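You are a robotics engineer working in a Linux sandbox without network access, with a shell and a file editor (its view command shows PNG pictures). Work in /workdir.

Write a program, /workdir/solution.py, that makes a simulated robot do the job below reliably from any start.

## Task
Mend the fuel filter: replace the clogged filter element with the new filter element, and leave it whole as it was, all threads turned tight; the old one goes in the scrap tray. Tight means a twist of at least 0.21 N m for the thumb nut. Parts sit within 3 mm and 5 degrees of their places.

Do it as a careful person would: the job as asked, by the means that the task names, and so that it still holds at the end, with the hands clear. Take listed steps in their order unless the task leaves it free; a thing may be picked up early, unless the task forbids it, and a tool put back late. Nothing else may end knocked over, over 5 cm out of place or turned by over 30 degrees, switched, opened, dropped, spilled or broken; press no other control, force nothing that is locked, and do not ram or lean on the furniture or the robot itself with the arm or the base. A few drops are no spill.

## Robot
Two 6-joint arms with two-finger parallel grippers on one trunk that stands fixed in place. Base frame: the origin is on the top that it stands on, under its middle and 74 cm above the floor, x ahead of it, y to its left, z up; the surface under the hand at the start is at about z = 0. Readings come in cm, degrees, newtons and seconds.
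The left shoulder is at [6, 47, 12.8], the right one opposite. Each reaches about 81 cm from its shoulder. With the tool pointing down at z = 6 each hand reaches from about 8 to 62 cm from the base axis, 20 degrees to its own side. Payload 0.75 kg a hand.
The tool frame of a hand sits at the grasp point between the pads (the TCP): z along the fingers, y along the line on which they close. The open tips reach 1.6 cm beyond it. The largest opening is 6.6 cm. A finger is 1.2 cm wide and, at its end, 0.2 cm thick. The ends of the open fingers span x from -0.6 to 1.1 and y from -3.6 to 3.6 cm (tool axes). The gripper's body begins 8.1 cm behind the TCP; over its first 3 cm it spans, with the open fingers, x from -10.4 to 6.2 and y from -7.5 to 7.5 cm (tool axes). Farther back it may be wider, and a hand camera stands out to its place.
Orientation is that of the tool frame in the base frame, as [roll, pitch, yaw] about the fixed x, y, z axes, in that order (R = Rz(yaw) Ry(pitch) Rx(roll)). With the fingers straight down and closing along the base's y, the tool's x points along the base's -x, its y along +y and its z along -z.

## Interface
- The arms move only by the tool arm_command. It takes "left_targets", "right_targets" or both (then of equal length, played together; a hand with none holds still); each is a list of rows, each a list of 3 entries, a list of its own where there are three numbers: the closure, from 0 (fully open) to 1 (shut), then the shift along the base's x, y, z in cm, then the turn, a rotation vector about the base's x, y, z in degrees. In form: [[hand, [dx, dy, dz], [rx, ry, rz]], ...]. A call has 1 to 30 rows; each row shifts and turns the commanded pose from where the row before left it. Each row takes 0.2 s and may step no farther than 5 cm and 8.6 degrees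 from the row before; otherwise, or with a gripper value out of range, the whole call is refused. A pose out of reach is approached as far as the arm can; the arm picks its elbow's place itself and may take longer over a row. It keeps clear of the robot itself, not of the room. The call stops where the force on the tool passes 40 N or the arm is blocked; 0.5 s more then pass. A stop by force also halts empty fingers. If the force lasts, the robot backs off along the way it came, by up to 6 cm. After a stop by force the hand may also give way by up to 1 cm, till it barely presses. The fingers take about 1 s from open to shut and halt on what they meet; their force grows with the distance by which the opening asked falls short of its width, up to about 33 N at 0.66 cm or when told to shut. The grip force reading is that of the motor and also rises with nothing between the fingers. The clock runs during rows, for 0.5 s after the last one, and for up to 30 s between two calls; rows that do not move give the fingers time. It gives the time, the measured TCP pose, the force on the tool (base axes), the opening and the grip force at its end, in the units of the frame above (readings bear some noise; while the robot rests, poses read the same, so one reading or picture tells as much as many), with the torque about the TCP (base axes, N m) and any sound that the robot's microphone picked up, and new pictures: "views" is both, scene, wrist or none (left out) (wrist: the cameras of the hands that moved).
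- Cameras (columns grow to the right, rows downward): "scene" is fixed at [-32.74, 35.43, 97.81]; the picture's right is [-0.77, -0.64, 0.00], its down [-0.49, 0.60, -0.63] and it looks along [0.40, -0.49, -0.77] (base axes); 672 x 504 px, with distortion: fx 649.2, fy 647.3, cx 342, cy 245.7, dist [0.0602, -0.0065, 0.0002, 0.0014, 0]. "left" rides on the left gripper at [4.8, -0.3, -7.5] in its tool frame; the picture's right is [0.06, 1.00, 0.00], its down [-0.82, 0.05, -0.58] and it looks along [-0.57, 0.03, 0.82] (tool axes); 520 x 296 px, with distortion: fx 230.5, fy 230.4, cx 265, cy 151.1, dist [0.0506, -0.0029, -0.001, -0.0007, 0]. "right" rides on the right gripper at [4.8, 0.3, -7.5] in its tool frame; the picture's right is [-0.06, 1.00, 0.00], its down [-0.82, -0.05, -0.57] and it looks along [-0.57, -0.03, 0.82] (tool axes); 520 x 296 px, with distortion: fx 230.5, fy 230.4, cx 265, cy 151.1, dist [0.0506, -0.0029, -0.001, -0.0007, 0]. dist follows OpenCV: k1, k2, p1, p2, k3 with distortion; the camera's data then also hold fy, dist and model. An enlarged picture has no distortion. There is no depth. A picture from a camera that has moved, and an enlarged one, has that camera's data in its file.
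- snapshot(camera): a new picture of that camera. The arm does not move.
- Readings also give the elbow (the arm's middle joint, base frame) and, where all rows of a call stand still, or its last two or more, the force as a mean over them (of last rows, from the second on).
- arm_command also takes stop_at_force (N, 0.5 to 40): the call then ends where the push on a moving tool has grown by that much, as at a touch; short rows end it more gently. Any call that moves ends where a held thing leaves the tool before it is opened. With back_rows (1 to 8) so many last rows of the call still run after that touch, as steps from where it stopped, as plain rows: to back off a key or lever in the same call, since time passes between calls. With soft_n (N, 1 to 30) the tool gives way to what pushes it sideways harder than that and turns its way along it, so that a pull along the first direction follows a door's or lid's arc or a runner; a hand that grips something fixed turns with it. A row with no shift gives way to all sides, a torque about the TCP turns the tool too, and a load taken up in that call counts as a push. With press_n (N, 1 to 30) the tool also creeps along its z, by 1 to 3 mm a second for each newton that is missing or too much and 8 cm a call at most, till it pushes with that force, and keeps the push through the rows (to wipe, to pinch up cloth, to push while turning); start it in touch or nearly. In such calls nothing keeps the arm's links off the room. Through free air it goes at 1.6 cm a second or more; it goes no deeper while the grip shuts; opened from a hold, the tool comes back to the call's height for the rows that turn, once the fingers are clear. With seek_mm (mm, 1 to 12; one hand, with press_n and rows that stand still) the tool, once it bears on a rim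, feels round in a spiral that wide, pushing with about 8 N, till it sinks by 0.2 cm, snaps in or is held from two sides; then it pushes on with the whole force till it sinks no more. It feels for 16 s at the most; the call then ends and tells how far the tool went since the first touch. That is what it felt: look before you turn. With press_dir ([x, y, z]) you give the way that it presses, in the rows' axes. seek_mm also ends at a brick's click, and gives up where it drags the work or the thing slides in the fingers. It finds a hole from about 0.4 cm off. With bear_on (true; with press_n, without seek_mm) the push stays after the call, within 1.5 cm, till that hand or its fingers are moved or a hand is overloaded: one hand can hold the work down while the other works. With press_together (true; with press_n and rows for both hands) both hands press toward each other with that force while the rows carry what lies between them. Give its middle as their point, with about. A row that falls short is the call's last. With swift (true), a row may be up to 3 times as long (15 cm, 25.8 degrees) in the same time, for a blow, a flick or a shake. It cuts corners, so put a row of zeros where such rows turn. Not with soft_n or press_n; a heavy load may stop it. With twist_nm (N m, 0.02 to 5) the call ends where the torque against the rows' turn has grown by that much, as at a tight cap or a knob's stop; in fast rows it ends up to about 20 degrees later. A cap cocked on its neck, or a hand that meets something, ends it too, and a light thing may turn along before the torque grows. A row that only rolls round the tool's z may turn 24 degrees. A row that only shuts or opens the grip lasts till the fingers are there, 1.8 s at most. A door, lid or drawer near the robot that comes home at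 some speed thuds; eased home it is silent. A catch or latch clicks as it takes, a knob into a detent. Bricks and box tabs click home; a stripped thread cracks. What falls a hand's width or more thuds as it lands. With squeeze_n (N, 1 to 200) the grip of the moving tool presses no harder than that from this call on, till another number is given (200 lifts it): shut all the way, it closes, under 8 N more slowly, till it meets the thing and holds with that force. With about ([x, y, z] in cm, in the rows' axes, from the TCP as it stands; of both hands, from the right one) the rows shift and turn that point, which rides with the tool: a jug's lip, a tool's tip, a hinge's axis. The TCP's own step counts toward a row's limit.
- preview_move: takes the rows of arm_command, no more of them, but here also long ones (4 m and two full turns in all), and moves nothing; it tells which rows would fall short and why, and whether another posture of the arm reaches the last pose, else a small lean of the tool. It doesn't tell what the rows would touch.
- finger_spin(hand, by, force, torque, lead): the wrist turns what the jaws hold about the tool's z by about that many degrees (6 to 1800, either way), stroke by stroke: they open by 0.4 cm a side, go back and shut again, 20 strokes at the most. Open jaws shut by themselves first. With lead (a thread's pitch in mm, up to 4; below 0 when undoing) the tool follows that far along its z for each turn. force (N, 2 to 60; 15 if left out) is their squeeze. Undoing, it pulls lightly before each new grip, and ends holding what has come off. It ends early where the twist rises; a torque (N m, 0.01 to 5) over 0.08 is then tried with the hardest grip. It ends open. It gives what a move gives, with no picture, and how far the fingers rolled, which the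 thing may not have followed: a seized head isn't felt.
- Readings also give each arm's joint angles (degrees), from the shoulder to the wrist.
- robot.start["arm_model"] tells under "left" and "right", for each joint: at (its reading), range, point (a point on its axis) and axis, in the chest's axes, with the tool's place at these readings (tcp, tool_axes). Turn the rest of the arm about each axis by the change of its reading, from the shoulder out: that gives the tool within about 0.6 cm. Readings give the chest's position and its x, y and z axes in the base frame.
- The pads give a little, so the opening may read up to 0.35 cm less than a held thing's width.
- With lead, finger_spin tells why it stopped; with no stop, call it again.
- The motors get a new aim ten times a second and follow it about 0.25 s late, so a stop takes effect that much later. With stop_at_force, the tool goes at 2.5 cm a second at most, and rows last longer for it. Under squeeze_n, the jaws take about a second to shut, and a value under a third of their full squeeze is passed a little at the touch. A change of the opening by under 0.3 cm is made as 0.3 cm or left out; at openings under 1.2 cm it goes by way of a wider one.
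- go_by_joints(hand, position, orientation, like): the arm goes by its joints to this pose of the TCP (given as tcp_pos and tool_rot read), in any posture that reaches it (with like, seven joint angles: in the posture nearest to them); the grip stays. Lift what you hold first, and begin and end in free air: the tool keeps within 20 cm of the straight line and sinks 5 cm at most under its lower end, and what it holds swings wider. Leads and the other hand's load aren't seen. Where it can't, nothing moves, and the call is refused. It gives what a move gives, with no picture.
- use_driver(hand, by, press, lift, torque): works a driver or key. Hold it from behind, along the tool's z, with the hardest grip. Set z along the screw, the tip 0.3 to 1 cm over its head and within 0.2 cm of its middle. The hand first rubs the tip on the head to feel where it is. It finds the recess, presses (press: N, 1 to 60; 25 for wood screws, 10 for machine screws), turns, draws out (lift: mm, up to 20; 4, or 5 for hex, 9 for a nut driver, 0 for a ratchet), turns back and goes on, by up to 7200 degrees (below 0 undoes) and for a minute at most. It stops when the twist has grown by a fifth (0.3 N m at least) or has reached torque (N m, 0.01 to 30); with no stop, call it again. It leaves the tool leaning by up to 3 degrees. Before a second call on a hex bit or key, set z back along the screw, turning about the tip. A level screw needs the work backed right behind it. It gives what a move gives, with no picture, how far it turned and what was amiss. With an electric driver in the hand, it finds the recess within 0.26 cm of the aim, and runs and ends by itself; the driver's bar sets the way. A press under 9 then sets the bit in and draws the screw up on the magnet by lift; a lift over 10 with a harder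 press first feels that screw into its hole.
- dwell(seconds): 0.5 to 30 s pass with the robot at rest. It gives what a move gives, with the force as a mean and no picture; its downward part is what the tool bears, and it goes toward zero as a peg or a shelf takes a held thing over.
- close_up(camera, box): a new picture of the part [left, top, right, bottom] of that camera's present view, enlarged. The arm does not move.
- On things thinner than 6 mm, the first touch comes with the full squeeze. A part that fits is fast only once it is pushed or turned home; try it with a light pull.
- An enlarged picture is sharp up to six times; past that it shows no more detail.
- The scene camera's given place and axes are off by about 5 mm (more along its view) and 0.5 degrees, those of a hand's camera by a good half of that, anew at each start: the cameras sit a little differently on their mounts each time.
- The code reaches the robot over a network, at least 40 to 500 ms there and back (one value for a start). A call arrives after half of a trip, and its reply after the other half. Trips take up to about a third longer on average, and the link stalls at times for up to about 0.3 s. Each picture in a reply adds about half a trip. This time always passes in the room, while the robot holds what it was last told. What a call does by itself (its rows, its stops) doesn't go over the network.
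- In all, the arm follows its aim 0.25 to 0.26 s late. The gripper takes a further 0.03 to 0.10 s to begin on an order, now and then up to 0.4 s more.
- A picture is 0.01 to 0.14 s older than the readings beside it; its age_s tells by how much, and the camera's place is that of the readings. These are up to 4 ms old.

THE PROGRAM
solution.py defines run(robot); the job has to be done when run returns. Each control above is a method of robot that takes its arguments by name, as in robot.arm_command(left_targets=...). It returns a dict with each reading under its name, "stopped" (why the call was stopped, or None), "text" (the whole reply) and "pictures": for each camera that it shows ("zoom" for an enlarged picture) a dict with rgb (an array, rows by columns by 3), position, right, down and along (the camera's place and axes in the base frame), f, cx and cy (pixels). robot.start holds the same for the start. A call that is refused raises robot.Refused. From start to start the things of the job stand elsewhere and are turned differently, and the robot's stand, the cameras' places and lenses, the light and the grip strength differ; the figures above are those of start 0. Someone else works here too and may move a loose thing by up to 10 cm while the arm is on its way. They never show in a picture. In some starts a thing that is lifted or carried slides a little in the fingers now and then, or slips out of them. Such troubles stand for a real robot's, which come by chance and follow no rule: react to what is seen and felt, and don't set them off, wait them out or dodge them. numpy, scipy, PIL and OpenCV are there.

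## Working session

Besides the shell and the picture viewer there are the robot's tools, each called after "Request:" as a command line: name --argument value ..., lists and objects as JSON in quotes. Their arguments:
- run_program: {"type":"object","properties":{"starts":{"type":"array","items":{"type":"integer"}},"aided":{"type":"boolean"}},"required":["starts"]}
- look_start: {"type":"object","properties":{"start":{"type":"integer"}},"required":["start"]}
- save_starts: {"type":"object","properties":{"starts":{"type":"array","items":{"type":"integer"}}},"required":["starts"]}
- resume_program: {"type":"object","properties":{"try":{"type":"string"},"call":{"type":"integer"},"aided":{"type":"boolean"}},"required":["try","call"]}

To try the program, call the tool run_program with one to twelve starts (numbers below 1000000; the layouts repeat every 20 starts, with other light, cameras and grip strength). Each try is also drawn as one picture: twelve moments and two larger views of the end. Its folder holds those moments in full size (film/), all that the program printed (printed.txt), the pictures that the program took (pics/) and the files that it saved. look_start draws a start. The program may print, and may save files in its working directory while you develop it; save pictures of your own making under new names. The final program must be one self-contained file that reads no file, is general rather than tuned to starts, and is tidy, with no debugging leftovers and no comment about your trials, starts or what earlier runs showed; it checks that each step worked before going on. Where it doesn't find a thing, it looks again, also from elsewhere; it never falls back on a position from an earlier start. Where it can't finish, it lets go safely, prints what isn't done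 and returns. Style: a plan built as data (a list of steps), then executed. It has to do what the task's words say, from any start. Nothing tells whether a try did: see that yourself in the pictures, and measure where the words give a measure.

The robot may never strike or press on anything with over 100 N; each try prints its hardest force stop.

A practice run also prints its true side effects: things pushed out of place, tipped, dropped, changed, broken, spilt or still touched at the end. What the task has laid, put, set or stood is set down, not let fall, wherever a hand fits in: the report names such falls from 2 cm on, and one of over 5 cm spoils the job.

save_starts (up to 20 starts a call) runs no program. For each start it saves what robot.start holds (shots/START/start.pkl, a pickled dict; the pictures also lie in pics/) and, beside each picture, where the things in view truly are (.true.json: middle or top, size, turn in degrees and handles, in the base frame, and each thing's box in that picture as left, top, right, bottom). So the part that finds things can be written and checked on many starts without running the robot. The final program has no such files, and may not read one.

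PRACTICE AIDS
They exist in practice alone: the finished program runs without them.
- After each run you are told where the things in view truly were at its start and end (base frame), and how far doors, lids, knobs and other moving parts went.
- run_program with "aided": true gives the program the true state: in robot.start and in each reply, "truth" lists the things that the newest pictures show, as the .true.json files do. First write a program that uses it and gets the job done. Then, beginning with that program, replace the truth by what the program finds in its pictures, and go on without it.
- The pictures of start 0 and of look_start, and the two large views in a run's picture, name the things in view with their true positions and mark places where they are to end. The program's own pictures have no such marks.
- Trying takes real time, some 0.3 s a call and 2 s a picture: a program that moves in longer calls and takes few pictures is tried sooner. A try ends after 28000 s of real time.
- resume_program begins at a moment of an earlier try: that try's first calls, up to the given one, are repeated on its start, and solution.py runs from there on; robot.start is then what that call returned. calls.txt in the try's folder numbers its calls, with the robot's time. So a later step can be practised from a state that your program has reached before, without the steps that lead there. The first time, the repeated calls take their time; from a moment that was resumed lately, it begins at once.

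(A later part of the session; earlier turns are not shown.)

```bash
cd /workdir && cat src/35_finding.py src/40_arm.py
```

```text
# ---------------------------------------------------------------- finding things on the table

PLAIN, BLACK, YELLOW, RED, UNSEEN = range(5)
TABLE_LOW, TABLE_HIGH = np.array([-18.0, -72.0]), np.array([66.0, 72.0])


def drum(radius, low, high):
    """Points that enclose a cylinder."""
    angles = np.arange(16) * np.pi / 8
    return np.vstack([Lathe.spun((radius, z), angles) for z in (low, high)])


def block(x, y, low, high):
    return np.array([(a, b, z) for a in (-x, x) for b in (-y, y) for z in (low, high)])


def table_grid(low, high, cell, z=0.0):
    x, y = np.meshgrid(*(np.arange(a, b, cell) for a, b in zip(low, high)), indexing="ij")
    return np.dstack([x, y, np.full_like(x, z)])


def top_view(view, image, grid, unseen):
    """What an image of the view shows at each point of a grid."""
    pixels = view.pixels(grid)
    ahead = view.depth(grid) > 0.55 * norm(grid - view.eye, axis=-1)
    values = cv2.remap(image, *pixels.astype(np.float32).transpose(2, 0, 1), cv2.INTER_NEAREST)
    return np.where(view.shows(pixels) & ahead, values, unseen).astype(np.uint8)


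def balanced(view):
    """The picture's colours as shares of the bare table's."""
    grid = table_grid((0, -45), (40, 45), 1.0)
    seen = top_view(view, np.ones_like(view.blind), grid, 0) > 0
    colours = view.sample(view.colour, view.pixels(grid))[seen] if seen.sum() > 200 else view.colour.reshape(-1, 3)
    light = colours.mean(1)
    return view.colour / np.median(colours[light > 0.6 * np.percentile(light, 90)], axis=0)


def colour_classes(view):
    red, green, blue = balanced(view).transpose(2, 0, 1)
    return np.select([(red > 2 * green) & (red > 0.22), (red + green > 3.1 * blue + 0.08) & (red > 0.9 * green),
                      red + green + blue < 1.25], [RED, YELLOW, BLACK], PLAIN).astype(np.uint8)


def stencil(eye, pieces, pose, level, cell):
    """The colour classes of a thing and of a margin round it, as the eye sees them against a level."""
    outlines = []
    for points, colour in sorted(((apply(pose, points), colour) for points, colour in pieces),
                                 key=lambda piece: (piece[0].mean(0) - eye) @ pose[:3, 2] *
                                 np.sign((eye - pose[:3, 3]) @ pose[:3, 2])):
        cast = eye[:2] + (points[:, :2] - eye[:2]) * ((eye[2] - level) / (eye[2] - points[:, 2]))[:, None]
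        outlines.append(((cast - pose[:2, 3]) / cell, colour))
    half = int(max(abs(points).max() for points, _ in outlines)) + 6
    image = np.full((2 * half + 1,) * 2, UNSEEN, np.uint8)
    for points, colour in outlines:
        cv2.fillConvexPoly(image, cv2.convexHull(((points[:, ::-1] + half) * 16).astype(np.int32)), colour, shift=4)
    distance = cv2.distanceTransform((image == UNSEEN).astype(np.uint8), cv2.DIST_L2, 3)
    return image, (distance > 1) & (distance < 4.5)


Match = namedtuple("Match", "score pose")


def matches(view, pieces, postures, known=(), low=TABLE_LOW, high=TABLE_HIGH):
    """The places where a thing of these coloured pieces may be, best first, with a score up to 1.

    known are the pieces, in the base frame, of other things that must not be taken for it.
    """
    classes, colours, found = colour_classes(view), [colour for _, colour in pieces], []
    for points, colour in known:
        if colour in colours:
            view.paint(classes, points, UNSEEN)
    cell, reach = 0.3, 11
    for posture in postures:
        heights = np.vstack([apply(posture, points) for points, _ in pieces])[:, 2]
        if view.eye[2] < heights.max() + 6:
            continue
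        level = heights.mean()
        tiles = table_grid(low + reach * cell, high + reach * cell, 2 * reach * cell)
        ground = top_view(view, classes, table_grid(low, high + 2 * reach * cell, cell, level), UNSEEN)
        coloured = cv2.dilate(np.uint8(np.isin(ground, colours)), np.ones((2 * reach + 1,) * 2))
        for index in np.argwhere(coloured[reach::2 * reach, reach::2 * reach][:len(tiles), :len(tiles[0])]):
            tile = shift(*tiles[tuple(index)]) @ posture
            image, margin = stencil(view.eye, pieces, tile, level, cell)
            span = (len(image) // 2 + reach) * cell
            grid = table_grid(tile[:2, 3] - span, tile[:2, 3] + span + cell / 2, cell, level)
            seen = top_view(view, classes, grid, UNSEEN)
            tests = [(image == colour, seen == colour) for colour in set(colours)
                     if (image == colour).sum() > min(60, 0.2 * (image != UNSEEN).sum())]
            tests.append((margin, ~np.isin(seen, colours)))
            shares = [cv2.matchTemplate(np.float32(np.where(seen == UNSEEN, 0.4, right)),
                                        np.float32(where / where.sum()), cv2.TM_CCORR) for where, right in tests]
            scores = np.prod(np.maximum(shares, 0), axis=0) ** (2 / len(shares))
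            best = np.unravel_index(scores.argmax(), scores.shape)
            found.append(Match(scores[best], shift(*(np.array(best) - reach) * cell) @ tile))
    return distinct(found)


def distinct(found):
    """The best matches that lie apart from each other."""
    kept = []
    for match in sorted(found, key=lambda match: -match.score):
        if match.score > 0.2 and all(norm(match.pose[:2, 3] - other.pose[:2, 3]) > 4 for other in kept):
            kept.append(match)
    return kept


FILTER_PIECES = [(block(6.5, 5, 0, 0.6), BLACK), (drum(3.7, 0.6, 10.8), BLACK),
                 (drum(1.6, 10.8, 13.2), BLACK), (drum(1.6, 13.2, 14.4), YELLOW)]
NEW_PIECES = [(drum(2.7, 0, 0.3), BLACK), (drum(2.65, 0.3, 7.9), YELLOW), (drum(2.7, 7.9, 8.2), BLACK)]
OLD_PIECES = [(drum(2.7, 0, 8.2), BLACK)]
COVER_PIECES = [(drum(3.7, 0, 4), BLACK), (drum(1.6, 4, 5.8), BLACK)]
NUT_PIECES = [(drum(1.6, 0.5, 1.8), YELLOW)]
TRAY_PIECES = [(block(7.5, 6.5, 0, 3.5), RED)]


class Table:
    """Where the pictures have shown bare table."""

    CELL = 0.5

    def __init__(self):
        self.grid = table_grid(TABLE_LOW, TABLE_HIGH, self.CELL)
        self.bare = np.zeros(self.grid.shape[:2], np.uint8)
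        self.rooms = np.zeros(self.bare.shape)

    def add(self, view):
        colour = balanced(view)
        light = colour.mean(2) + 0.01
        relief = cv2.morphologyEx(light, cv2.MORPH_GRADIENT, np.ones((3, 3)))
        even = (light > 0.5) & (np.ptp(colour, axis=2) < 0.13 * light) & (relief < 0.09 * light)
        seen = top_view(view, cv2.erode(np.uint8(even), np.ones((3, 3))), self.grid, 0)
        disc = cv2.getStructuringElement(cv2.MORPH_ELLIPSE, (11, 11))
        self.note(self.bare | cv2.morphologyEx(seen, cv2.MORPH_OPEN, disc))

    def strike_out(self, place):
        self.note(self.bare & (norm(self.grid[..., :2] - place[:2, 3], axis=2) > 4))

    def note(self, bare):
        inside, outside = (cv2.distanceTransform(cells, cv2.DIST_L2, 5) for cells in (bare, 1 - bare))
        self.bare, self.rooms = bare, (inside - outside) * self.CELL

    def room(self, points):
        """How far each point is from the bare table's border; below 0 outside it."""
        index = ((np.asarray(points)[..., :2] - TABLE_LOW) / self.CELL).round().astype(int)
        index = np.clip(index, 0, np.array(self.bare.shape) - 1)
        return self.rooms[index[..., 0], index[..., 1]]


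# ---------------------------------------------------------------- arms

JOINTS = [0, 1, 3, 4, 5, 6]
OPEN_WIDTH = 6.6
LEAST_BEND = 10.0  # the wrist is kept from lining up with the forearm
STILL = np.array([0.06, 0.12, 0.15, 0.12, 0.15, 0.2])


class Arm:
    """One arm, driven in true poses.

    Its joints read off by `offsets`, and friction keeps each `slack` behind its aim.
    Both are learnt while it works.
    """

    def __init__(self, link, side):
        self.link, self.side = link, side
        start = link.reply
        model = start["arm_model"][side]
        chest = axes_frame(start["chest axes"], start["chest position"])
        self.zero = np.array(model["at"])[JOINTS]
        self.limits = np.array(model["range"])[JOINTS]
        self.limits[4, 0] = LEAST_BEND
        self.points = apply(chest, model["point"])[JOINTS]
        self.axes = unit(np.array(model["axis"])[JOINTS] @ chest[:3, :3].T)
        self.home = chest @ axes_frame(model["tool_axes"], model["tcp"])
        self.shoulder = self.points[1]
        self.wrist = apply(inv(self.home), self.points[4])
        self.span = norm(self.points[2] - self.shoulder) + norm(self.points[4] - self.points[2])
        self.roll_sign = np.sign(self.axes[5] @ self.home[:3, 2])
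        self.offsets = np.zeros(6)
        self.slack = np.array([0.25, 0.7, 0.6, 0.2, 0.15, 0.3])
        self.way, self.bias = np.zeros(6), np.zeros(6)
        self.goal, self.moved = self.joints(), np.zeros(6, bool)
        self.mount = inv(self.reading()) @ given_pose(link.robot.start["pictures"][side])
        self.aim = self.holding(self.joints())
        self.closure, self.emptied = 0.0, False

    def value(self, name):
        return np.array(self.link.reply[f"{self.side}_{name}"])

    def reading(self):
        rotation = Rotation.from_euler("xyz", self.value("tool_rot"), degrees=True)
        return frame(rotation.as_matrix(), self.value("tcp_pos"))

    def joints(self):
        """The joint readings, refined by the finer reading of the tool's place."""
        joints = self.value("joint angles")[JOINTS]
        pose, jacobian = self.chain(joints)
        weights = np.array([10, 10, 10, 1, 1, 1])
        rows = np.r_[jacobian * weights[:, None], np.eye(6)]
        errors = np.r_[change(pose, self.reading()) * weights, np.zeros(6)]
        return joints + np.linalg.lstsq(rows, errors, rcond=None)[0]

    def chain(self, joints):
        """The tool's pose and the arm's Jacobian at these joint angles."""
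        pose, axes, points = np.eye(4), [], []
        for axis, point, angle in zip(self.axes, self.points, joints - self.zero):
            axes.append(pose[:3, :3] @ axis)
            points.append(apply(pose, point))
            rotation = cv2.Rodrigues(axis * np.radians(angle))[0]
            pose = pose @ frame(rotation, point - rotation @ point)
        pose = pose @ self.home
        levers = np.radians(np.cross(axes, pose[:3, 3] - np.array(points)))
        return pose, np.c_[levers, axes].T

    def pose(self):
        return self.chain(self.joints() + self.offsets)[0]

    def holding(self, joints):
        """The command under which the arm, sagging at shoulder and elbow, rests at these readings."""
        reach = norm(apply(self.chain(joints)[0], self.wrist)[:2] - self.shoulder[:2])
        return self.chain(joints - np.array([0, 0.034 * reach - 0.55, 0.7, 0, 0, 0]))[0]

    def facing(self, place):
        return bearing(np.asarray(place)[:2] - self.shoulder[:2])

    def rolled(self):
        """The wrist's roll about the tool's z."""
        return self.joints()[5] * self.roll_sign

    def spare(self, pose):
        """How much farther than to this pose the arm could stretch."""
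        return self.span - norm(apply(pose, self.wrist) - self.shoulder)

    def leeway(self, joints):
        """How far the joints are from their limits."""
        return min((joints - self.limits[:, 0]).min(), (self.limits[:, 1] - joints).min())

    def solve(self, pose, near=None):
        """The joint readings at a pose, elbow up, or just short of it at full stretch; None if out of reach."""
        wrist, short = apply(pose, self.wrist), max(0.0, 0.8 - self.spare(pose))
        if short > 2:
            return None
        pose = shift(*short * unit(self.shoulder - wrist)) @ pose
        joints = near
        if near is None:
            waist = wrap(self.facing(wrist) - self.facing(self.points[4])) * self.axes[0, 2]
            joints = np.array([self.zero[0] + waist, 15, 70, 0, 80, 0])
            joints[5] = to_vector(inv(self.chain(joints)[0]) @ pose)[5] * self.roll_sign
        for _ in range(25):
            reached, jacobian = self.chain(joints + self.offsets)
            error = change(reached, pose)
            if norm(error) < 0.01:
                joints = wrap(joints) if near is None else joints
                return joints if self.leeway(joints) > 2 else None
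            step = np.linalg.lstsq(jacobian, error, rcond=None)[0]
            joints = joints + step * min(1.0, 30 / abs(step).max())
        return None

    def play(self, aims, **options):
        """Command these poses, one a row. True if the arm went through all of them."""
        rows = []
        for aim in aims:
            step = change(self.aim, aim)
            count = int(max(norm(step[:3]) / 4.9, norm(step[3:]) / 8.4)) + 1
            rows += [[self.closure, (step[:3] / count).tolist(), (step[3:] / count).tolist()]] * count
            self.aim = aim
        return self.send(rows, **options)

    def send(self, rows, **options):
        for first in range(0, len(rows), 30):
            targets = {f"{self.side}_targets": rows[first:first + 30]}
            stopped = self.link.call("arm_command", **targets, **options)["stopped"]
            self.emptied = "left the tool" in str(stopped)
            if stopped:
                self.aim = self.holding(self.joints())
                return False
        return True

    def follow(self, poses, **options):
        """Go through these poses, each joint's aim leading it by its slack. True if the arm went through."""
        aims, last = [], self.joints()
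        self.goal, self.moved = last, np.zeros(6, bool)
        for pose in poses:
            self.goal = self.solve(pose, self.goal)
            if self.goal is None:
                raise Trouble(f"the {self.side} arm cannot reach {pose[:3, 3].round(1)}")
            moving = abs(self.goal - last) > STILL
            self.way = np.where(moving, np.sign(self.goal - last), self.way)
            last, self.moved = np.where(moving, self.goal, last), self.moved | moving
            aims.append(self.holding(self.goal + self.bias + self.way * self.slack))
        return self.play(aims, **options)

    def learn(self):
        """After a short move through free air, correct slack and bias by where the joints came to rest."""
        error = np.clip(self.joints() - self.goal, -0.5, 0.5)
        self.slack = np.clip(self.slack - 0.3 * error * self.way * self.moved, 0.05, 1.5)
        self.bias = np.clip(self.bias - 0.3 * error, -0.8, 0.8)

    def relax(self):
        """Stop pushing."""
        self.way = np.zeros(6)
        self.play([self.holding(self.joints() + self.bias)])

    def trim(self):
        """In free air, rock the joints ever less, so that they come to rest on their aim."""
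        centre = self.joints() + self.bias
        pose, jacobian = self.chain(centre)
        way = np.sign(np.linalg.solve(jacobian, np.r_[0, 0, 0, heading(self.facing(pose[:3, 3]) + 45)]))
        sizes = [1.0, 1.0, -1.0, -1.0, 0.8, 0.8, -0.65, -0.65, 0.5, 0.5, -0.4, -0.4, 0.2, 0.0]
        through = self.play([self.holding(centre + size * way * (1.6 * self.slack + 0.3)) for size in sizes])
        self.aim, self.way, self.bias = self.holding(self.joints()), np.zeros(6), np.zeros(6)
        return through

    def between(self, start, goal):
        """Poses on the way that the joints take from start to goal."""
        first, last = self.solve(start, self.joints()), self.solve(goal)
        if first is None or last is None:
            raise Trouble(f"the {self.side} arm cannot reach {goal[:3, 3].round(1)}")
        count = int((abs(last - first) / (3, 3, 4, 6, 6, 7)).max()) + 2
        return [self.chain(joints + self.offsets)[0] for joints in np.linspace(first, last, count)]

    def swung(self, pose, ahead, up):
        """The pose, moved about this far ahead and up by waist and shoulder alone."""
        lever = pose[:3, 3] - self.shoulder
        rise = np.cross(heading(self.facing(apply(pose, self.wrist))), UP) * up / max(norm(lever[:2]), 15)
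        sweep = -UP * np.sign(lever[1]) * ahead / max(abs(lever[1]), 15)
        rotation = turn(*np.degrees(sweep)) @ turn(*np.degrees(rise))
        return shift(*self.shoulder) @ rotation @ shift(*-self.shoulder) @ pose

    def grip(self, width):
        """Set the fingers to this opening; 0 shuts them. Returns the opening that they end at."""
        self.closure = float(np.clip(1 - width / OPEN_WIDTH, 0, 1))
        self.play([self.aim] * 2)
        return float(self.value("width"))

    def roll(self, angle, pace=23.0, rest=0, **options):
        """Roll about the tool's own axis, then stand still for some rows. True if the arm went through."""
        count = int(abs(angle) / pace) + 1
        rows = [[self.closure, [0, 0, 0], (self.aim[:3, 2] * angle / count).tolist()]] * count
        self.aim = self.aim @ turn(z=angle)
        return self.send(rows + [[self.closure, [0, 0, 0], [0, 0, 0]]] * rest, **options)
```

```bash
cd /workdir && cat src/45_eyes.py src/50_bench.py
```

```text
# ---------------------------------------------------------------- cameras

class Link:
    """The robot, with its newest readings."""

    def __init__(self, robot):
        self.robot, self.reply = robot, dict(robot.start)

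    def call(self, name, **arguments):
        try:
            reply = getattr(self.robot, name)(**arguments)
        except self.robot.Refused as refusal:
            raise Trouble(f"{name} was refused: {refusal}") from refusal
        self.reply.update(reply)
        return reply


class Camera:
    """The scene camera, or the one on an arm."""

    def __init__(self, link, arm=None):
        self.link, self.arm, self.name = link, arm, arm.side if arm else "scene"
        self.lens = link.robot.start["pictures"][self.name]
        self.stand = given_pose(self.lens)

    def pose(self):
        return self.arm.pose() @ self.arm.mount if self.arm else self.stand

    def correct(self, seen, true):
        """Swing the fixed camera so that a point that it saw at seen is where it truly is."""
        eye = self.stand[:3, 3]
        self.stand = shift(*eye) @ swing(seen - eye, true - eye) @ shift(*-eye) @ self.stand

    def view(self, picture, fingers=False):
        view = View(picture, self.pose())
        if self.arm and not fingers:
            for side in (1, -1):
                view.blank(apply(self.arm.pose(), (FINGER + (0, self.arm.value("width") / 2, 0)) * (1, side, 1)))
        return view

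    def look(self):
        return self.view(self.link.call("snapshot", camera=self.name)["pictures"][self.name])

    def look_at(self, points, fingers=False):
        """An enlarged picture that holds these points."""
        whole = View(self.lens, self.pose())
        pixels = np.clip(whole.pixels(points), 0, whole.size)
        half = whole.size / 2 * np.clip((np.ptp(pixels, axis=0) / whole.size).max(), 1 / 5, 1)
        middle = np.clip((pixels.min(0) + pixels.max(0)) / 2, half, whole.size - half)
        box = np.r_[middle - half, middle + half].round().astype(int).tolist()
        return self.view(self.link.call("close_up", camera=self.name, box=box)["pictures"]["zoom"], fingers)


def around(pose, radius, low, high):
    """Points that enclose a cylinder about the pose's z."""
    return apply(pose, drum(radius, low, high))


Sighting = namedtuple("Sighting", "joints seen root")
PIVOT = shift(z=10)  # the point of the filter that its fits turn about


class Calibration:
    """An arm's joint offsets, its camera's mount and the filter's place, from what that camera saw."""

    def __init__(self, arm, filter_pose):
        self.arm, self.filter = arm, filter_pose
        self.first_mount, self.first_filter, self.state = arm.mount, filter_pose, np.zeros(15)
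        self.of_filter, self.of_fingers = [], []
        self.usual = [arm.solve(hand_pose(arm.shoulder * (1, 1, 0) + r * heading(arm.facing((20, 0))) + (0, 0, 14),
                                          arm.facing((20, 0)))) for r in (35, 50)]

    def sighting(self, view, found, pivot, floor):
        """floor: the doubt, in cm and degrees, that is left however sharp the picture is."""
        doubt = inv(found.weight + 1e-3 * np.eye(6)) + np.diag(np.repeat(floor, 3) ** 2)
        return Sighting(self.arm.joints(), inv(view.pose) @ found.pose @ pivot,
                        np.linalg.cholesky(inv(doubt)).T)

    def add_filter(self, view, found):
        self.of_filter.append(self.sighting(view, found, PIVOT, (0.02, 0.05)))
        self.solve()

    def add_fingers(self, view, found):
        self.of_fingers.append(self.sighting(view, found, shift(), (0.02, 0.05)))
        self.solve()

    def unpack(self, state):
        place = shift(*state[12:14]) @ self.first_filter @ turn(z=state[14])
        return state[:6], self.first_mount @ from_vector(state[6:12]), place

    def misfit(self, state):
        offsets, mount, place = self.unpack(state)
        chain = self.arm.chain
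        parts = [state / np.r_[4, 1, 1, 4, 1, 5, [0.25] * 3, [0.35] * 3, 1.5, 1.5, 10]]
        parts += [change(chain(joints)[0], chain(joints + offsets)[0])[:3] / 0.6 for joints in self.usual]
        parts += [s.root @ to_vector(inv(mount @ s.seen)) for s in self.of_fingers]
        parts += [s.root @ to_vector(inv(chain(s.joints + offsets)[0] @ mount @ s.seen) @ place @ PIVOT)
                  for s in self.of_filter]
        return np.concatenate(parts)

    def solve(self):
        self.state = least_squares(self.misfit, self.state, loss="soft_l1", f_scale=3.0, max_nfev=20).x
        self.arm.offsets, self.arm.mount, self.filter = self.unpack(self.state)




# ---------------------------------------------------------------- the things of the job

ON_FILTER, LOOSE, IN_HAND, LOST = range(4)
STUD_TOP, PLATE_TOP, TRAY_FLOOR = 13.9, 0.62, 0.4
TRAY_HALF = np.array([7.3, 6.3])
CRUISE = 10.0  # nothing passes over the table lower than this
BOARD, WALL = 14.0, 39.0  # this far behind the filter, the instruction board or the wall may be met
PINCH = 1.2  # where the pads bear, along the tool's z

# hold is the part's pose in the tool frame, and tilt the angle between the hand and the part's axis.
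Grip = namedtuple("Grip", "hold width tilt")


def grips(height, width, tilts, aside=0.0):
    """The ways to pinch a part at a height. A slanting fingertip is drawn back, so that it reaches no deeper."""
    return [Grip(inv(hand_pose((0, aside, height + 0.38 * np.sin(np.radians(2 * abs(tilt)))), 0, tilt) @
                     shift(z=-PINCH)), width, tilt) for tilt in tilts]


class Part:
    """A loose part. Its pose is that of its foot, which rests at the height seat when on the filter.

    leans are the angles at which it can rest on the table, and perches the heights at which the filter can catch it.
    """

    def __init__(self, name, shape, pieces, seat, leans, perches, grips):
        self.name, self.shape, self.pieces, self.seat = name, shape, pieces, seat
        self.leans, self.perches, self.grips = leans, perches, grips
        self.state, self.pose, self.reversible = ON_FILTER, None, 180 not in leans
        self.play = 1.3 if shape is NUT else 0.5  # how far over its seat it is still on the filter
        self.centre = shift(z=shape.height / 2)
        self.upright = next(grip for grip in grips if grip.tilt == 0)

    def bulk(self, margin=0.0):
        radius, height = self.shape.radius + margin, self.shape.height + margin
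        return np.vstack([drum(radius, -margin, height), drum(radius / 2, -margin, height)])

    def middle(self, pose):
        return (pose @ self.centre)[:3, 3]

    def pivot(self, pose):
        """The base's axes at the part's middle, in the part's frame."""
        return inv(pose) @ shift(*self.middle(pose))

    def alike(self, pose, yaws):
        """Poses in which the part looks the same: end for end, or spun about its axis, to these yaws if it stands."""
        axis = pose[:3, 2]
        if abs(axis[2]) > 0.85:
            ways = [heading(yaw) for yaw in yaws]
        else:
            ways = [side * UP + slope * np.cross(axis, UP) for side in (1, -1) for slope in (0, 0.25, -0.25, 0.5, -0.5)]
        return np.array([frame(np.c_[np.cross(y, z), y, z], self.middle(pose)) @ inv(self.centre)
                         for z in ([axis, -axis] if self.reversible else [axis]) for y in unit(np.cross(z, ways))])

    def postures(self, lean, step):
        """The part at rest at this lean, its middle over the origin, turned round in steps."""
        pose = turn(y=lean) @ inv(self.centre)
        radii, heights = self.shape.corners.T
        pose = shift(z=-apply(pose, np.c_[radii, 0 * radii, heights])[:, 2].min()) @ pose
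        return [turn(z=yaw) @ pose for yaw in range(0, 180 if self.reversible else 360, step if lean % 180 else 360)]

    def rests(self, step):
        return [pose for lean in self.leans for pose in self.postures(lean, step)]


def make_parts():
    slants = range(-70, 71, 10)
    by_wall = [grip for side in (1, -1) for grip in grips(1.2, 0.4, (-160, -150, -140, 140, 150, 160, 180), 3.5 * side)]
    by_faces = [Grip(shift(z=PINCH) @ turn(x=side) @ turn(z=90) @ shift(z=-0.9), 1.75, 90) for side in (90, -90)]
    parts = {"nut": Part("thumb nut", NUT, NUT_PIECES, 12.6, (0, 90, 180), (13.2, 10.8),
                         grips(1.05, 3.1, range(-170, 181, 10)) + by_faces),
             "cover": Part("cover", COVER, COVER_PIECES, 6.8, (0, 90, 139.4, 180), (6.8, 10.3),
                           grips(4.75, 3.1, slants) + by_wall),
             "old": Part("clogged element", OLD_ELEMENT, OLD_PIECES, 1.8, (0, 90), (1.8, 7.45),
                         grips(6.8, 5.3, range(-90, 91, 10))),
             "new": Part("new element", NEW_ELEMENT, NEW_PIECES, 1.8, (0, 90), (1.8, 7.45),
                         grips(6.8, 5.3, range(-90, 91, 10)))}
    parts["new"].state = LOST
    return parts


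class Bench:
    """What is known of the table and of the things on it."""

    def __init__(self):
        self.table, self.parts = Table(), make_parts()
        self.filter, self.tray = None, None
        self.fixtures = [(0.0, 0.0, 4.5, 8.0)]

    def fitted(self, but=None):
        """The filter as it stands: its shapes, each at its height."""
        return [(PLATE, 0), (BOWL, 0)] + [(part.shape, part.seat) for part in self.parts.values()
                                          if part.state == ON_FILTER and part is not but]

    def pieces(self):
        """The coloured pieces of all that is known, a little enlarged."""
        pieces = [(drum(radius + 1, 0, height) + (x, y, 0), BLACK) for x, y, radius, height in self.fixtures]
        pieces += [(apply(self.filter, points), colour) for points, colour in
                   ((block(6.8, 5.3, 0, 0.6), BLACK), (drum(4.1, 0, 7.5), BLACK), (block(7.2, 1.1, 2, 4.5), YELLOW))]
        for part in self.parts.values():
            if part.state in (ON_FILTER, LOOSE):
                pose = part.pose if part.state == LOOSE else self.filter @ shift(z=part.seat)
                pieces += [(apply(pose, part.bulk(0.5)), colour) for _, colour in part.pieces]
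        return pieces

    def behind(self, points):
        """How far points lie behind the filter."""
        return np.asarray(points)[..., 0] - self.filter[0, 3]

    def on_filter(self, place):
        return apart(place, self.filter) < 4.5 and place[2, 3] > 1.5

    def in_tray(self, point, margin=0.0):
        return self.tray is not None and (abs(apply(inv(self.tray), point)[:2]) < TRAY_HALF - margin).all()

    def floor(self, point):
        """The height of what lies under a point."""
        on_plate = (abs(apply(inv(self.filter), point)[:2]) < PLATE.HALF).all()
        return PLATE_TOP if on_plate else TRAY_FLOOR if self.in_tray(point) else 0.0

    def obstacles(self, but=None, with_filter=True):
        """Upright cylinders round all that is known: x, y, radius, height."""
        rows = list(self.fixtures)
        if self.filter is not None and with_filter:
            rows += [(*self.filter[:2, 3], *size) for size in ((3.9, 10.9), (1.7, 14.4))]
            rows += [(*apply(self.filter, (x, 0, 0))[:2], 1.0, 4.5) for x in (-6, -4.5, 4.5, 6)]
        if self.tray is not None:
            wall = np.array([(a, b) for side in (1, -1) for along in np.linspace(-1, 1, 11)
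                             for a, b in ((side, along), (along, side))]) * TRAY_HALF
            rows += [(*apply(self.tray, (x, y, 0))[:2], 0.5, 3.5) for x, y in wall]
        for part in self.parts.values():
            if part.state == LOOSE and part is not but:
                points = apply(part.pose, part.bulk())
                middle = points.mean(0)[:2]
                rows.append((*middle, norm(points[:, :2] - middle, axis=1).max(), points[:, 2].max()))
        return np.array(rows)

    def rise(self, points):
        """How far the points must rise to pass over everything, the board that leans behind the filter too."""
        rows, floors = self.obstacles(), np.full(len(points), CRUISE)
        if self.filter is not None:
            floors = np.clip(1.6 * (self.behind(points) - 5), CRUISE, 28)
        near = norm(points[:, None, :2] - rows[:, :2], axis=2) < rows[:, 2] + 1.5
        return max(0.0, (np.maximum(np.where(near, rows[:, 3] + 1.5, 0).max(1), floors) - points[:, 2]).max())

    def risk(self, points):
        """How deep the points may be in unknown things, taken to slope up from the bare table's border."""
        return max(0.0, (1.5 * (2 - self.table.room(points)) - points[:, 2]).max())

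    def free_spots(self, count=40, spacing=3.0):
        """Places to set a part down at: on bare table and near the filter, the best first."""
        points, rows, spots = self.table.grid[::3, ::3].reshape(-1, 3), self.obstacles(), []
        room = np.minimum(self.table.room(points),
                          (norm(points[:, None, :2] - rows[:, :2], axis=2) - rows[:, 2] - 1).min(1))
        room = np.minimum(room, norm(points[:, :2] - (-6, 0), axis=1) - 11)
        cost = norm(points - self.filter[:3, 3], axis=1) - 4 * np.minimum(room, 7.5)
        for point in points[room > 4.5][np.argsort(cost[room > 4.5])]:
            if len(spots) < count and not self.in_tray(point) and all(norm(point - spot) > spacing for spot in spots):
                spots.append(point)
        return [shift(*spot) for spot in spots]


def clearance(points, cylinders):
    """The least distance of the points from upright cylinders; below 0 inside one."""
    beside = norm(points[:, None, :2] - cylinders[:, :2], axis=2) - cylinders[:, 2]
    return np.maximum(beside, points[:, 2:] - cylinders[:, 3]).min()


def past_pole(points):
    """How far ahead the points must move to keep clear of the robot's pole, which leans back from the origin."""
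    fronts = 2.7 - 0.37 * np.maximum(points[:, 2], 7) + np.sqrt(np.maximum(4.5 ** 2 - points[:, 1] ** 2, 0))
    return max(0.0, np.where(abs(points[:, 1]) < 4.5, fronts - points[:, 0], 0).max())
```

```bash
cd /workdir && cat src/60_hand.py src/65_nut.py
```

```text
# ---------------------------------------------------------------- hands

TOUCH = 5.0  # N
Stance = namedtuple("Stance", "effort pose")


def standoff(part, hold):
    """The step back along the tool's z that frees the open fingers from a part."""
    return shift(z=apply(hold, part.bulk())[:, 2].min() - 3.2)


class Hand:
    """An arm with its camera, and what it holds."""

    def __init__(self, link, side, bench):
        self.bench, self.arm = bench, Arm(link, side)
        self.camera = Camera(link, self.arm)
        self.filter = None  # the filter's pose as this hand has measured it
        self.part, self.grip, self.hold = None, None, None
        bench.fixtures.append((*self.arm.shoulder[:2], 8.0, 14.0))

    # ---- moving

    def check(self, through):
        """Raise if the hand has lost what it held, or was stopped."""
        if self.part and (self.arm.emptied or self.arm.value("width") < self.grip.width - 1):
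            raise Trouble(f"the {self.release(LOST).name} slipped out of the fingers")
        if not through:
            raise Trouble(f"the {self.arm.side} arm was stopped")

    def move(self, goal, pace=1.0):
        self.check(self.arm.follow(straight([self.arm.pose(), goal], pace)))

    def settle(self, goal, within=0.05):
        """Creep to a goal close by, in free air."""
        for _ in range(5):
            error = change(goal, self.arm.pose())
            if norm(error[:2]) < within and abs(error[2]) < 3 * within and norm(error[3:]) < 8 * within:
                return
            self.move(goal, 0.5)
            self.arm.learn()

    def bulk(self):
        return np.vstack([HAND, apply(self.hold, self.part.bulk()) if self.part else FINGER])

    def raised(self, pose):
        """The pose, lifted until the hand and its load pass over everything."""
        return shift(z=self.bench.rise(apply(pose, self.bulk()))) @ pose

    def travel(self, goal):
        """Go to a goal by way of a safe height, and round the pole."""
        start = self.arm.pose()
        first, last = (pose if self.arm.solve(self.raised(pose)) is None else self.raised(pose)
                       for pose in (start, goal))
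        way = self.arm.between(first, last)
        for _ in range(2):
            needs = [(past_pole(points), self.bench.rise(points)) for points in (apply(p, self.bulk()) for p in way)]
            way = [self.arm.swung(pose, *need) for pose, need in zip(way, maximum_filter1d(needs, 3, axis=0))]
        self.check(self.arm.follow(straight([start, first], 1.2) + straight([first, *way[1:-1], last], 2.6) +
                                   straight([last, goal], 1.2) + [goal]))
        for allowed in (1.2, 2.5):
            if norm(change(goal, self.arm.pose()) / (1, 1, 1, 2, 2, 2)) < allowed:
                return
            self.check(self.arm.trim())
            if apart(goal, self.arm.pose()) < 4:
                self.move(goal)
        raise Trouble(f"the {self.arm.side} arm did not get to {goal[:3, 3].round(1)}")

    def park(self):
        goal = hand_pose((*(self.arm.shoulder[:2] + (22, 0)), 32), 0)
        if apart(self.arm.pose(), goal) > 6 or self.arm.pose()[2, 3] < 28:
            self.travel(goal)

    def advance(self, goal, way=-UP, beyond=0.0):
        """Go in small steps along way to goal and on by beyond, until the tool bears on something.

        Returns how far short of the goal it was held up, or None.
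        """
        def short():
            return (goal - self.arm.pose())[:3, 3] @ way

        pushes, length = [], short() + beyond
        for left in np.linspace(length, 0, int(abs(length) / 0.4) + 2)[1:]:
            self.check(self.arm.follow([shift(*(beyond - left) * way) @ goal]))
            pushes.append(-self.arm.value("contact_force") @ way)
            if pushes[-1] - np.median(pushes[-6:-1] or pushes) > TOUCH:
                return short()
            self.arm.learn()
        return short() if short() > 0.7 else None

    # ---- choosing poses

    def reaches(self, pose):
        points = apply(pose, HAND)
        if self.arm.spare(pose) < 2.5 or past_pole(points) or self.bench.behind(points).max() > WALL:
            return False
        joints = self.arm.solve(pose)
        return joints is not None and self.arm.leeway(joints) > 8

    def vantage(self, target, back=9.0, above=18.0, roll=0.0):
        """A pose from which the camera looks down on a point, tilted no more than the reach calls for; or None."""
        for share in (1, 0.5, 0):
            for tilt in (0, 10, 20, 30, 40):
                pose = self.raised(shift(*target) @ turn(z=self.arm.facing(target)) @ turn(y=-tilt) @
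                                   turn(z=-share * roll) @ hand_pose((-back, 0, above), 0))
                if self.reaches(pose):
                    return pose
        return None

    def alike(self, part, place, rolls=range(-135, 136, 15)):
        """The poses of a part at a place, spun about its axis by these rolls of the wrist."""
        return part.alike(place, self.arm.facing(place[:3, 3]) - np.array(rolls))

    def stance(self, part, poses, hold):
        """The handiest tool pose that holds a part so in one of these poses, which are all alike; or None."""
        tools = poses @ inv(hold)
        heights = tools[:, 2, :3] @ HAND.T + tools[:, 2, 3:]
        tools = tools[(tools[:, 2, 2] < -0.47) & (heights[:, :len(PALM)].min(1) > 1.2) & (heights.min(1) > 0.2)]
        tools = [tool for tool in tools if self.arm.spare(tool) > 2.5]
        if not tools:
            return None
        facing, on_filter, options = self.arm.facing(poses[0, :3, 3]), self.bench.on_filter(poses[0]), []
        obstacles = self.bench.obstacles(part, not on_filter)
        for tool in tools:
            tilt, roll, points = 180 - lean(tool), abs(wrap(facing - yaw_of(tool))), apply(tool, HAND)
            gap = clearance(points, obstacles)
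            if gap > -0.5:
                risk = 4 * max(0, 1.5 - gap) + 40 * max(0, -gap) + (0 if on_filter else self.bench.risk(points))
                options.append(Stance(tilt / 10 + (tilt / 25) ** 2 + roll / 40 + risk, tool))
        for effort, tool in sorted(options, key=lambda option: option.effort):
            lift = self.bench.rise(apply(tool, np.vstack([HAND, apply(hold, part.bulk())])))
            if all(self.reaches(p) for p in (tool, shift(z=lift) @ tool, tool @ standoff(part, hold) @ shift(z=-2))):
                return Stance(effort, tool)
        return None

    # ---- looking

    def watch(self, target, *args, **kwargs):
        """Go to a vantage over a point."""
        pose = self.vantage(target, *args, **kwargs)
        if pose is None:
            raise Trouble(f"the {self.arm.side} hand cannot look at {np.round(target)}")
        self.travel(pose)

    def look(self, points=None):
        """A picture, enlarged on the points if any are given, without what the hand holds."""
        view = self.camera.look() if points is None else self.camera.look_at(points)
        if self.part:
            view.blank(apply(self.arm.pose() @ self.hold, self.part.bulk(0.3)))
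        return view

    def calibrate(self):
        """Measure the arm's errors and the filter's place, by looking at the filter from several sides."""
        guess, model = self.bench.filter, self.bench.fitted()
        self.arm.grip(OPEN_WIDTH)
        self.watch((guess @ PIVOT)[:3, 3], 9, 17)
        view = self.look()
        tries = [fit(view, model, guess @ turn(z=yaw), (2, 2, 1, 5, 5, 8), PIVOT, search=5, reach=0.8)
                 for yaw in range(-90, 90, 12)]
        found = max(tries, key=lambda found: found.support * found.count)
        if found.support < 0.45:
            raise Trouble("the filter is not where it seemed to be")
        calibration = Calibration(self.arm, shift(*guess[:3, 3]) @ turn(z=yaw_of(found.pose)))
        calibration.add_filter(view, found)
        for back, above, roll in ((7, 14, 0), (3, 10, 70), (3, 10, -70), (0, 8, 0)):
            self.watch((calibration.filter @ PIVOT)[:3, 3], back, above, roll)
            view = self.look(around(calibration.filter, 6.5, 0, 15))
            found = fit(view, model, calibration.filter, (0.8, 0.8, 0.8, 3, 3, 4), PIVOT, search=1.5, reach=0.5)
            if found.support < 0.45:
                raise Trouble("the filter could not be measured")
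            calibration.add_filter(view, found)
            if not roll:
                view = self.camera.look_at(around(self.arm.pose(), 4.5, 0, 1.6), fingers=True)
                found = fit(view, [(finger_edges(self.arm.value("width")), 0)], self.arm.pose(),
                            (0.3, 0.3, 0.3, 0.4, 0.4, 0.4), shift(), search=0.5, reach=0.3)
                if found.support > 0.4:
                    calibration.add_fingers(view, found)
        self.filter = self.bench.filter = calibration.filter

    def hiders(self, part):
        """The shapes that may hide some of a part, each with its pose."""
        return [(shape, self.filter @ shift(z=z)) for shape, z in self.bench.fitted(but=part)]

    def inspect(self, part, near):
        """Look from three sides for a part near a point, on the filter if the point is. True if it is there."""
        part.state, perched, views = LOST, self.bench.on_filter(shift(*near)), []
        for roll in (80, 0, -80):
            self.watch(near, roll=roll)
            views.append(self.look(apply(shift(*near) @ inv(part.centre), part.bulk(4.5 if perched else 4))))
        if perched:
            guesses = [self.filter @ shift(z=z) for z in part.perches]
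        else:
            seen = [match for view in views for match in matches(view, part.pieces, part.rests(45),
                                                                 self.bench.pieces(), near[:2] - 3.3, near[:2] + 3.2)]
            middles = [part.middle(match.pose) for match in distinct(seen)[:2]]
            guesses = [shift(*middle[:2], self.bench.floor(middle)) @ posture
                       for middle in middles for posture in part.rests(20)]
        found = [judge(views, part, guess, perched, self.hiders(part)) for guess in guesses]
        best = max(found, key=lambda match: match.score, default=Match(0, None))
        if best.score > 0.4:
            off_seat = inv(self.filter @ shift(z=part.seat)) @ best.pose
            on_stud = norm(off_seat[:2, 3]) < 0.7 and -0.5 < off_seat[2, 3] < part.play and lean(off_seat) < 12
            part.state, part.pose = ON_FILTER if on_stud else LOOSE, best.pose
        return best.score > 0.4

    def measure(self, part, doubt):
        """Correct the pose of a part that rests within doubt cm of where it is thought to be. True if it does."""
        view = self.look(apply(part.pose, part.bulk(doubt + 0.7)))
        tries = [fit(view, [(part.shape, 0)], part.pose, (doubt, doubt, 0.2, 1.5, 1.5, 5), part.pivot(part.pose),
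                     search=search, others=self.hiders(part)) for search in (doubt / 3, doubt)]
        found = max(tries, key=lambda found: found.support)
        if found.support > 0.38:
            swung = turn(z=change(part.pose, found.pose)[5])
            part.pose = shift(*part.middle(found.pose)) @ swung @ shift(*-part.middle(part.pose)) @ part.pose
        return found.support > 0.38

    def measure_hold(self):
        """Look how the part sits in the fingers."""
        part, tool = self.part, self.arm.pose()
        view, pads = self.camera.look_at(apply(tool @ self.hold, part.bulk(1.0))), inv(self.hold) @ shift(z=PINCH)
        tries = {swung: fit(view, [(part.shape, 0)], tool @ self.hold @ pads @ turn(y=swung) @ inv(pads),
                            (0.4, 0.1, 0.4, 1.0, 5, 1.0), pads, search=1.0) for swung in (0, -12, 12)}
        found = tries[max(tries, key=lambda swung: tries[swung].support - 0.1 * bool(swung))]
        if found.support > 0.4:
            self.hold = inv(tool) @ found.pose

    def seated(self, part):
        """Look whether a part sits on the filter as it should."""
        top = shift(z=part.shape.height)
        for roll in (0, 60):
            self.watch((self.filter @ PIVOT)[:3, 3], 5, 11, roll)
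            view, rest = self.look(around(self.filter, 6, 0, 15)), self.bench.fitted(but=part)
            whole = fit(view, rest, self.filter, (0.3, 0.3, 0.2, 0.4, 0.4, 1), PIVOT, search=0.5,
                        others=[(part.shape, self.filter @ shift(z=part.seat))]).pose
            seat = whole @ shift(z=part.seat)
            found = fit(view, [(part.shape, 0)], seat, (0.1, 0.1, 0.6, 2, 2, 0.1), top,
                        others=[(shape, whole @ shift(z=z)) for shape, z in rest])
            error = inv(seat @ top) @ found.pose @ top
            if found.support > 0.35 and norm(error[:3, 3]) < 0.3 and lean(error) < 5:
                return True
        return False

    # ---- taking and putting

    def approach(self, part, grip, **choice):
        """Bring the open fingers round a part."""
        self.arm.grip(OPEN_WIDTH)
        if part.state == ON_FILTER:
            part.pose = self.filter @ shift(z=part.seat)
        stance = self.stance(part, self.alike(part, part.pose, **choice), grip.hold)
        if stance is None:
            raise Trouble(f"the {self.arm.side} hand cannot get at the {part.name}")
        part.pose, back = stance.pose @ grip.hold, standoff(part, grip.hold)

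        def aim(doubt):
            if part.state == LOOSE and not self.measure(part, doubt):
                part.state = LOST
                raise Trouble(f"the {part.name} is not where it was")
            return part.pose @ inv(grip.hold)

        self.travel(stance.pose @ back @ shift(z=-2))
        self.check(self.arm.trim())
        goal = aim(2.5)
        self.move(goal @ back)
        self.settle(goal @ back, 0.1)
        goal = aim(0.8)
        short = self.advance(goal, goal[:3, 2])
        if short is None:
            self.settle(aim(0.6))
        elif short < 0.6:
            self.move(goal @ shift(z=-short - 0.2))
        else:
            self.move(goal @ back)
            part.state = LOST
            raise Trouble(f"the fingers met something on their way to the {part.name}")

    def shut_on(self, part, grip):
        if abs(self.arm.grip(0) - grip.width) > 0.45:
            self.arm.grip(OPEN_WIDTH)
            part.state = LOST
            raise Trouble(f"the fingers did not close on the {part.name} as they should")

    def lift(self, part, grip):
        """Lift the part that the fingers are shut on."""
        self.part, self.grip, self.hold, part.state = part, grip, grip.hold, IN_HAND
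        self.move(self.raised(self.arm.pose()), 0.5)

    def take(self, part, grip):
        self.approach(part, grip)
        self.shut_on(part, grip)
        self.lift(part, grip)

    def offer(self, place, entry, **choice):
        """Bring the held part to entry cm over a place. Returns the tool pose that puts it there."""
        stance = self.stance(self.part, self.alike(self.part, place, **choice), self.grip.hold)
        if stance is None:
            raise Trouble(f"the {self.arm.side} hand cannot bring the {self.part.name} to its place")
        target = stance.pose @ self.grip.hold
        self.travel(shift(z=entry + 1.2) @ target @ inv(self.hold))
        self.check(self.arm.trim())
        self.measure_hold()
        self.settle(shift(z=entry) @ target @ inv(self.hold))
        return target

    def insert(self, target, entry, depth):
        """Lower the held part along the stud until it bears within depth of its target; try aside where it catches."""
        for aside in [(0, 0)] + [size * heading(angle)[:2] for size in (0.17, 0.32) for angle in range(0, 360, 72)]:
            goal = shift(*aside) @ target @ inv(self.hold)
            self.settle(shift(z=entry) @ goal)
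            height = self.advance(goal, beyond=1.5)
            if height is not None and height < depth:
                return
            self.move(shift(z=entry + 0.5) @ goal, 0.5)
            self.measure_hold()
        raise Trouble(f"the {self.part.name} does not go onto the stud")

    def set_down(self, place):
        """Set the held part down at a place."""
        part = self.part
        target = self.offer(place, 4.5 if self.bench.in_tray(place[:3, 3]) else 2.0)
        height = self.advance(target @ inv(self.hold), beyond=1.5)
        if height is not None and height > 0.9:
            self.bench.table.strike_out(place)
            raise Trouble(f"something is in the way where the {part.name} should go")
        self.let_go(LOST if height is None else LOOSE)
        part.pose = shift(*(part.middle(part.pose) - part.middle(target))[:2]) @ target

    def release(self, state):
        """Open the fingers. Returns the part that they held."""
        part, self.part = self.part, None
        part.state, part.pose = state, self.arm.pose() @ self.hold
        self.arm.grip(OPEN_WIDTH)
        return part

    def let_go(self, state):
        """Stop pushing, open the fingers and draw them back from the part."""
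        self.arm.relax()
        self.move(self.arm.pose() @ standoff(self.release(state), self.hold), 0.6)


def judge(views, part, guess, perched, hiders):
    """Fit a guess at a part's pose to each view. It scores by the edges in the best two, and by how they agree."""
    freedom, search = ((2, 2, 0.05, 8, 8, 1), 3.5) if perched else ((2, 2, 0.05, 2, 2, 15), 2.0)
    fits = [(fit(view, [(part.shape, 0)], guess, freedom, part.pivot(guess), search, 0.6, hiders), view.eye)
            for view in views]
    fits = sorted(fits, key=lambda pair: -pair[0].support * min(pair[0].count, 30))[:2]
    pose, eyes = fits[0][0].pose, [eye for _, eye in fits]
    across = [np.eye(3) - np.outer(ray, ray) for ray in (unit(part.middle(found.pose) - eye) for found, eye in fits)]
    middle = np.linalg.solve(sum(across) + 1e-3 * np.eye(3),
                             sum(a @ eye for a, eye in zip(across, eyes)) + 1e-3 * part.middle(pose))
    gap, rise = 2 * norm(across[0] @ (middle - eyes[0])), middle[2] - part.middle(guess)[2]
    support = np.mean([found.support for found, _ in fits])
    score = support / (1 + (gap / 1.2) ** 2 + (rise / (2.5 if perched else 1.2)) ** 2)
    return Match(score, shift(*middle - part.middle(pose) - (not perched) * rise * UP) @ pose)


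# ---------------------------------------------------------------- the thread

PITCH = 0.125
STROKE = 145.0  # the wrist rolls this far to either side
TIGHT = 0.33  # N m, with a margin over the 0.21 asked
MOST_STROKES = 16


class Thread:
    """The thumb nut on its stud, and the hand that turns it."""

    def __init__(self, hand, nut):
        self.hand, self.arm, self.nut = hand, hand.arm, nut
        self.turned = 0.0  # how many degrees the nut is off its seat
        self.length = None  # at how many degrees it came off
        self.free = []  # torque readings with the nut running free

    def twist(self):
        """The torque against turning home."""
        return self.arm.value("moment")[2]

    def regrip(self, roll):
        """Open, wind the wrist back to roll, centre the hand and shut."""
        self.arm.grip(self.nut.upright.width + 1.8)
        self.hand.check(self.arm.roll(roll - self.arm.rolled()))
        place = self.hand.filter[:3, 3] + (0, 0, self.nut.seat + PITCH * np.clip(self.turned, 0, 2400) / 360)
        self.hand.settle(shift(*place) @ turn(z=yaw_of(self.arm.pose())) @ inv(self.nut.upright.hold), 0.1)
        self.hand.shut_on(self.nut, self.nut.upright)

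    def comes_off(self):
        """Pull lightly at the nut. If the thread holds it, the hand goes back."""
        aim, height = self.arm.aim, self.arm.pose()[2, 3]
        self.hand.check(self.arm.play([shift(z=z) @ aim for z in (0.4, 0.8, 1.2, 1.3, 1.3)]))
        if self.arm.pose()[2, 3] - height > 0.55 and self.arm.value("width") > self.nut.upright.width - 0.35:
            return True
        self.hand.check(self.arm.play([aim] * 2))
        return False

    def undo(self):
        """Unscrew the nut and lift it off."""
        self.hand.approach(self.nut, self.nut.upright, rolls=[0])
        for _ in range(MOST_STROKES):
            self.regrip(STROKE)
            self.hand.check(self.arm.roll(-30, 5) and self.arm.roll(30 - 2 * STROKE))
            self.turned += 2 * STROKE
            if self.turned > 1200 and self.comes_off():
                self.turned = self.length = self.length or self.turned
                self.hand.lift(self.nut, self.nut.upright)
                return
        raise Trouble("the thumb nut does not come off")

    def start(self):
        """Set the held nut on the stud and turn it until the thread has taken it."""
        hand, entry = self.hand, 1.0
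        for _ in range(3):
            target = hand.offer(hand.filter @ shift(z=STUD_TOP - 0.5), entry, rolls=[-STROKE])
            skew = inv(hand.grip.hold) @ hand.hold
            if lean(skew) > 7 or norm(apply(skew, (0, 0, 1))[:2]) > 0.35:
                hand.grip = hand.grip._replace(tilt=None)
                raise Trouble("the thumb nut sits askew in the fingers")
            hand.insert(target, entry, 0.3)
            ran = self.arm.roll(2 * STROKE, 12, twist_nm=0.2)
            hand.check(True)
            self.free = [self.twist()]
            if not ran or not self.comes_off():
                self.nut.state, hand.part, self.turned = ON_FILTER, None, self.length - 2 * STROKE
                if not ran:
                    raise Trouble("the thumb nut binds on the thread")
                return
        raise Trouble("the thread does not take the thumb nut")

    def do_up(self):
        """Run the nut down, at first in whole strokes, then in short steps until it is tight."""
        while self.turned > 2 * STROKE + 450:
            self.regrip(-STROKE)
            ran = self.arm.roll(2 * STROKE, twist_nm=0.15)
            self.turned = self.turned - 2 * STROKE if ran else 0.0
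            self.free += [self.twist()] * ran
        for _ in range(MOST_STROKES):
            self.regrip(-STROKE)
            self.turned, twist = self.turned - 2 * STROKE, 0.0
            while self.arm.rolled() < STROKE or (twist > 0.1 and self.arm.rolled() < STROKE + 20):
                self.hand.check(self.arm.roll(2 if twist > 0.1 else 8, 4.1, rest=2))
                twist = self.twist() - np.median(self.free)
                if twist > TIGHT:
                    return
                if twist < 0.1:
                    self.free.append(self.twist())
        raise Trouble("the thumb nut does not get tight")
```

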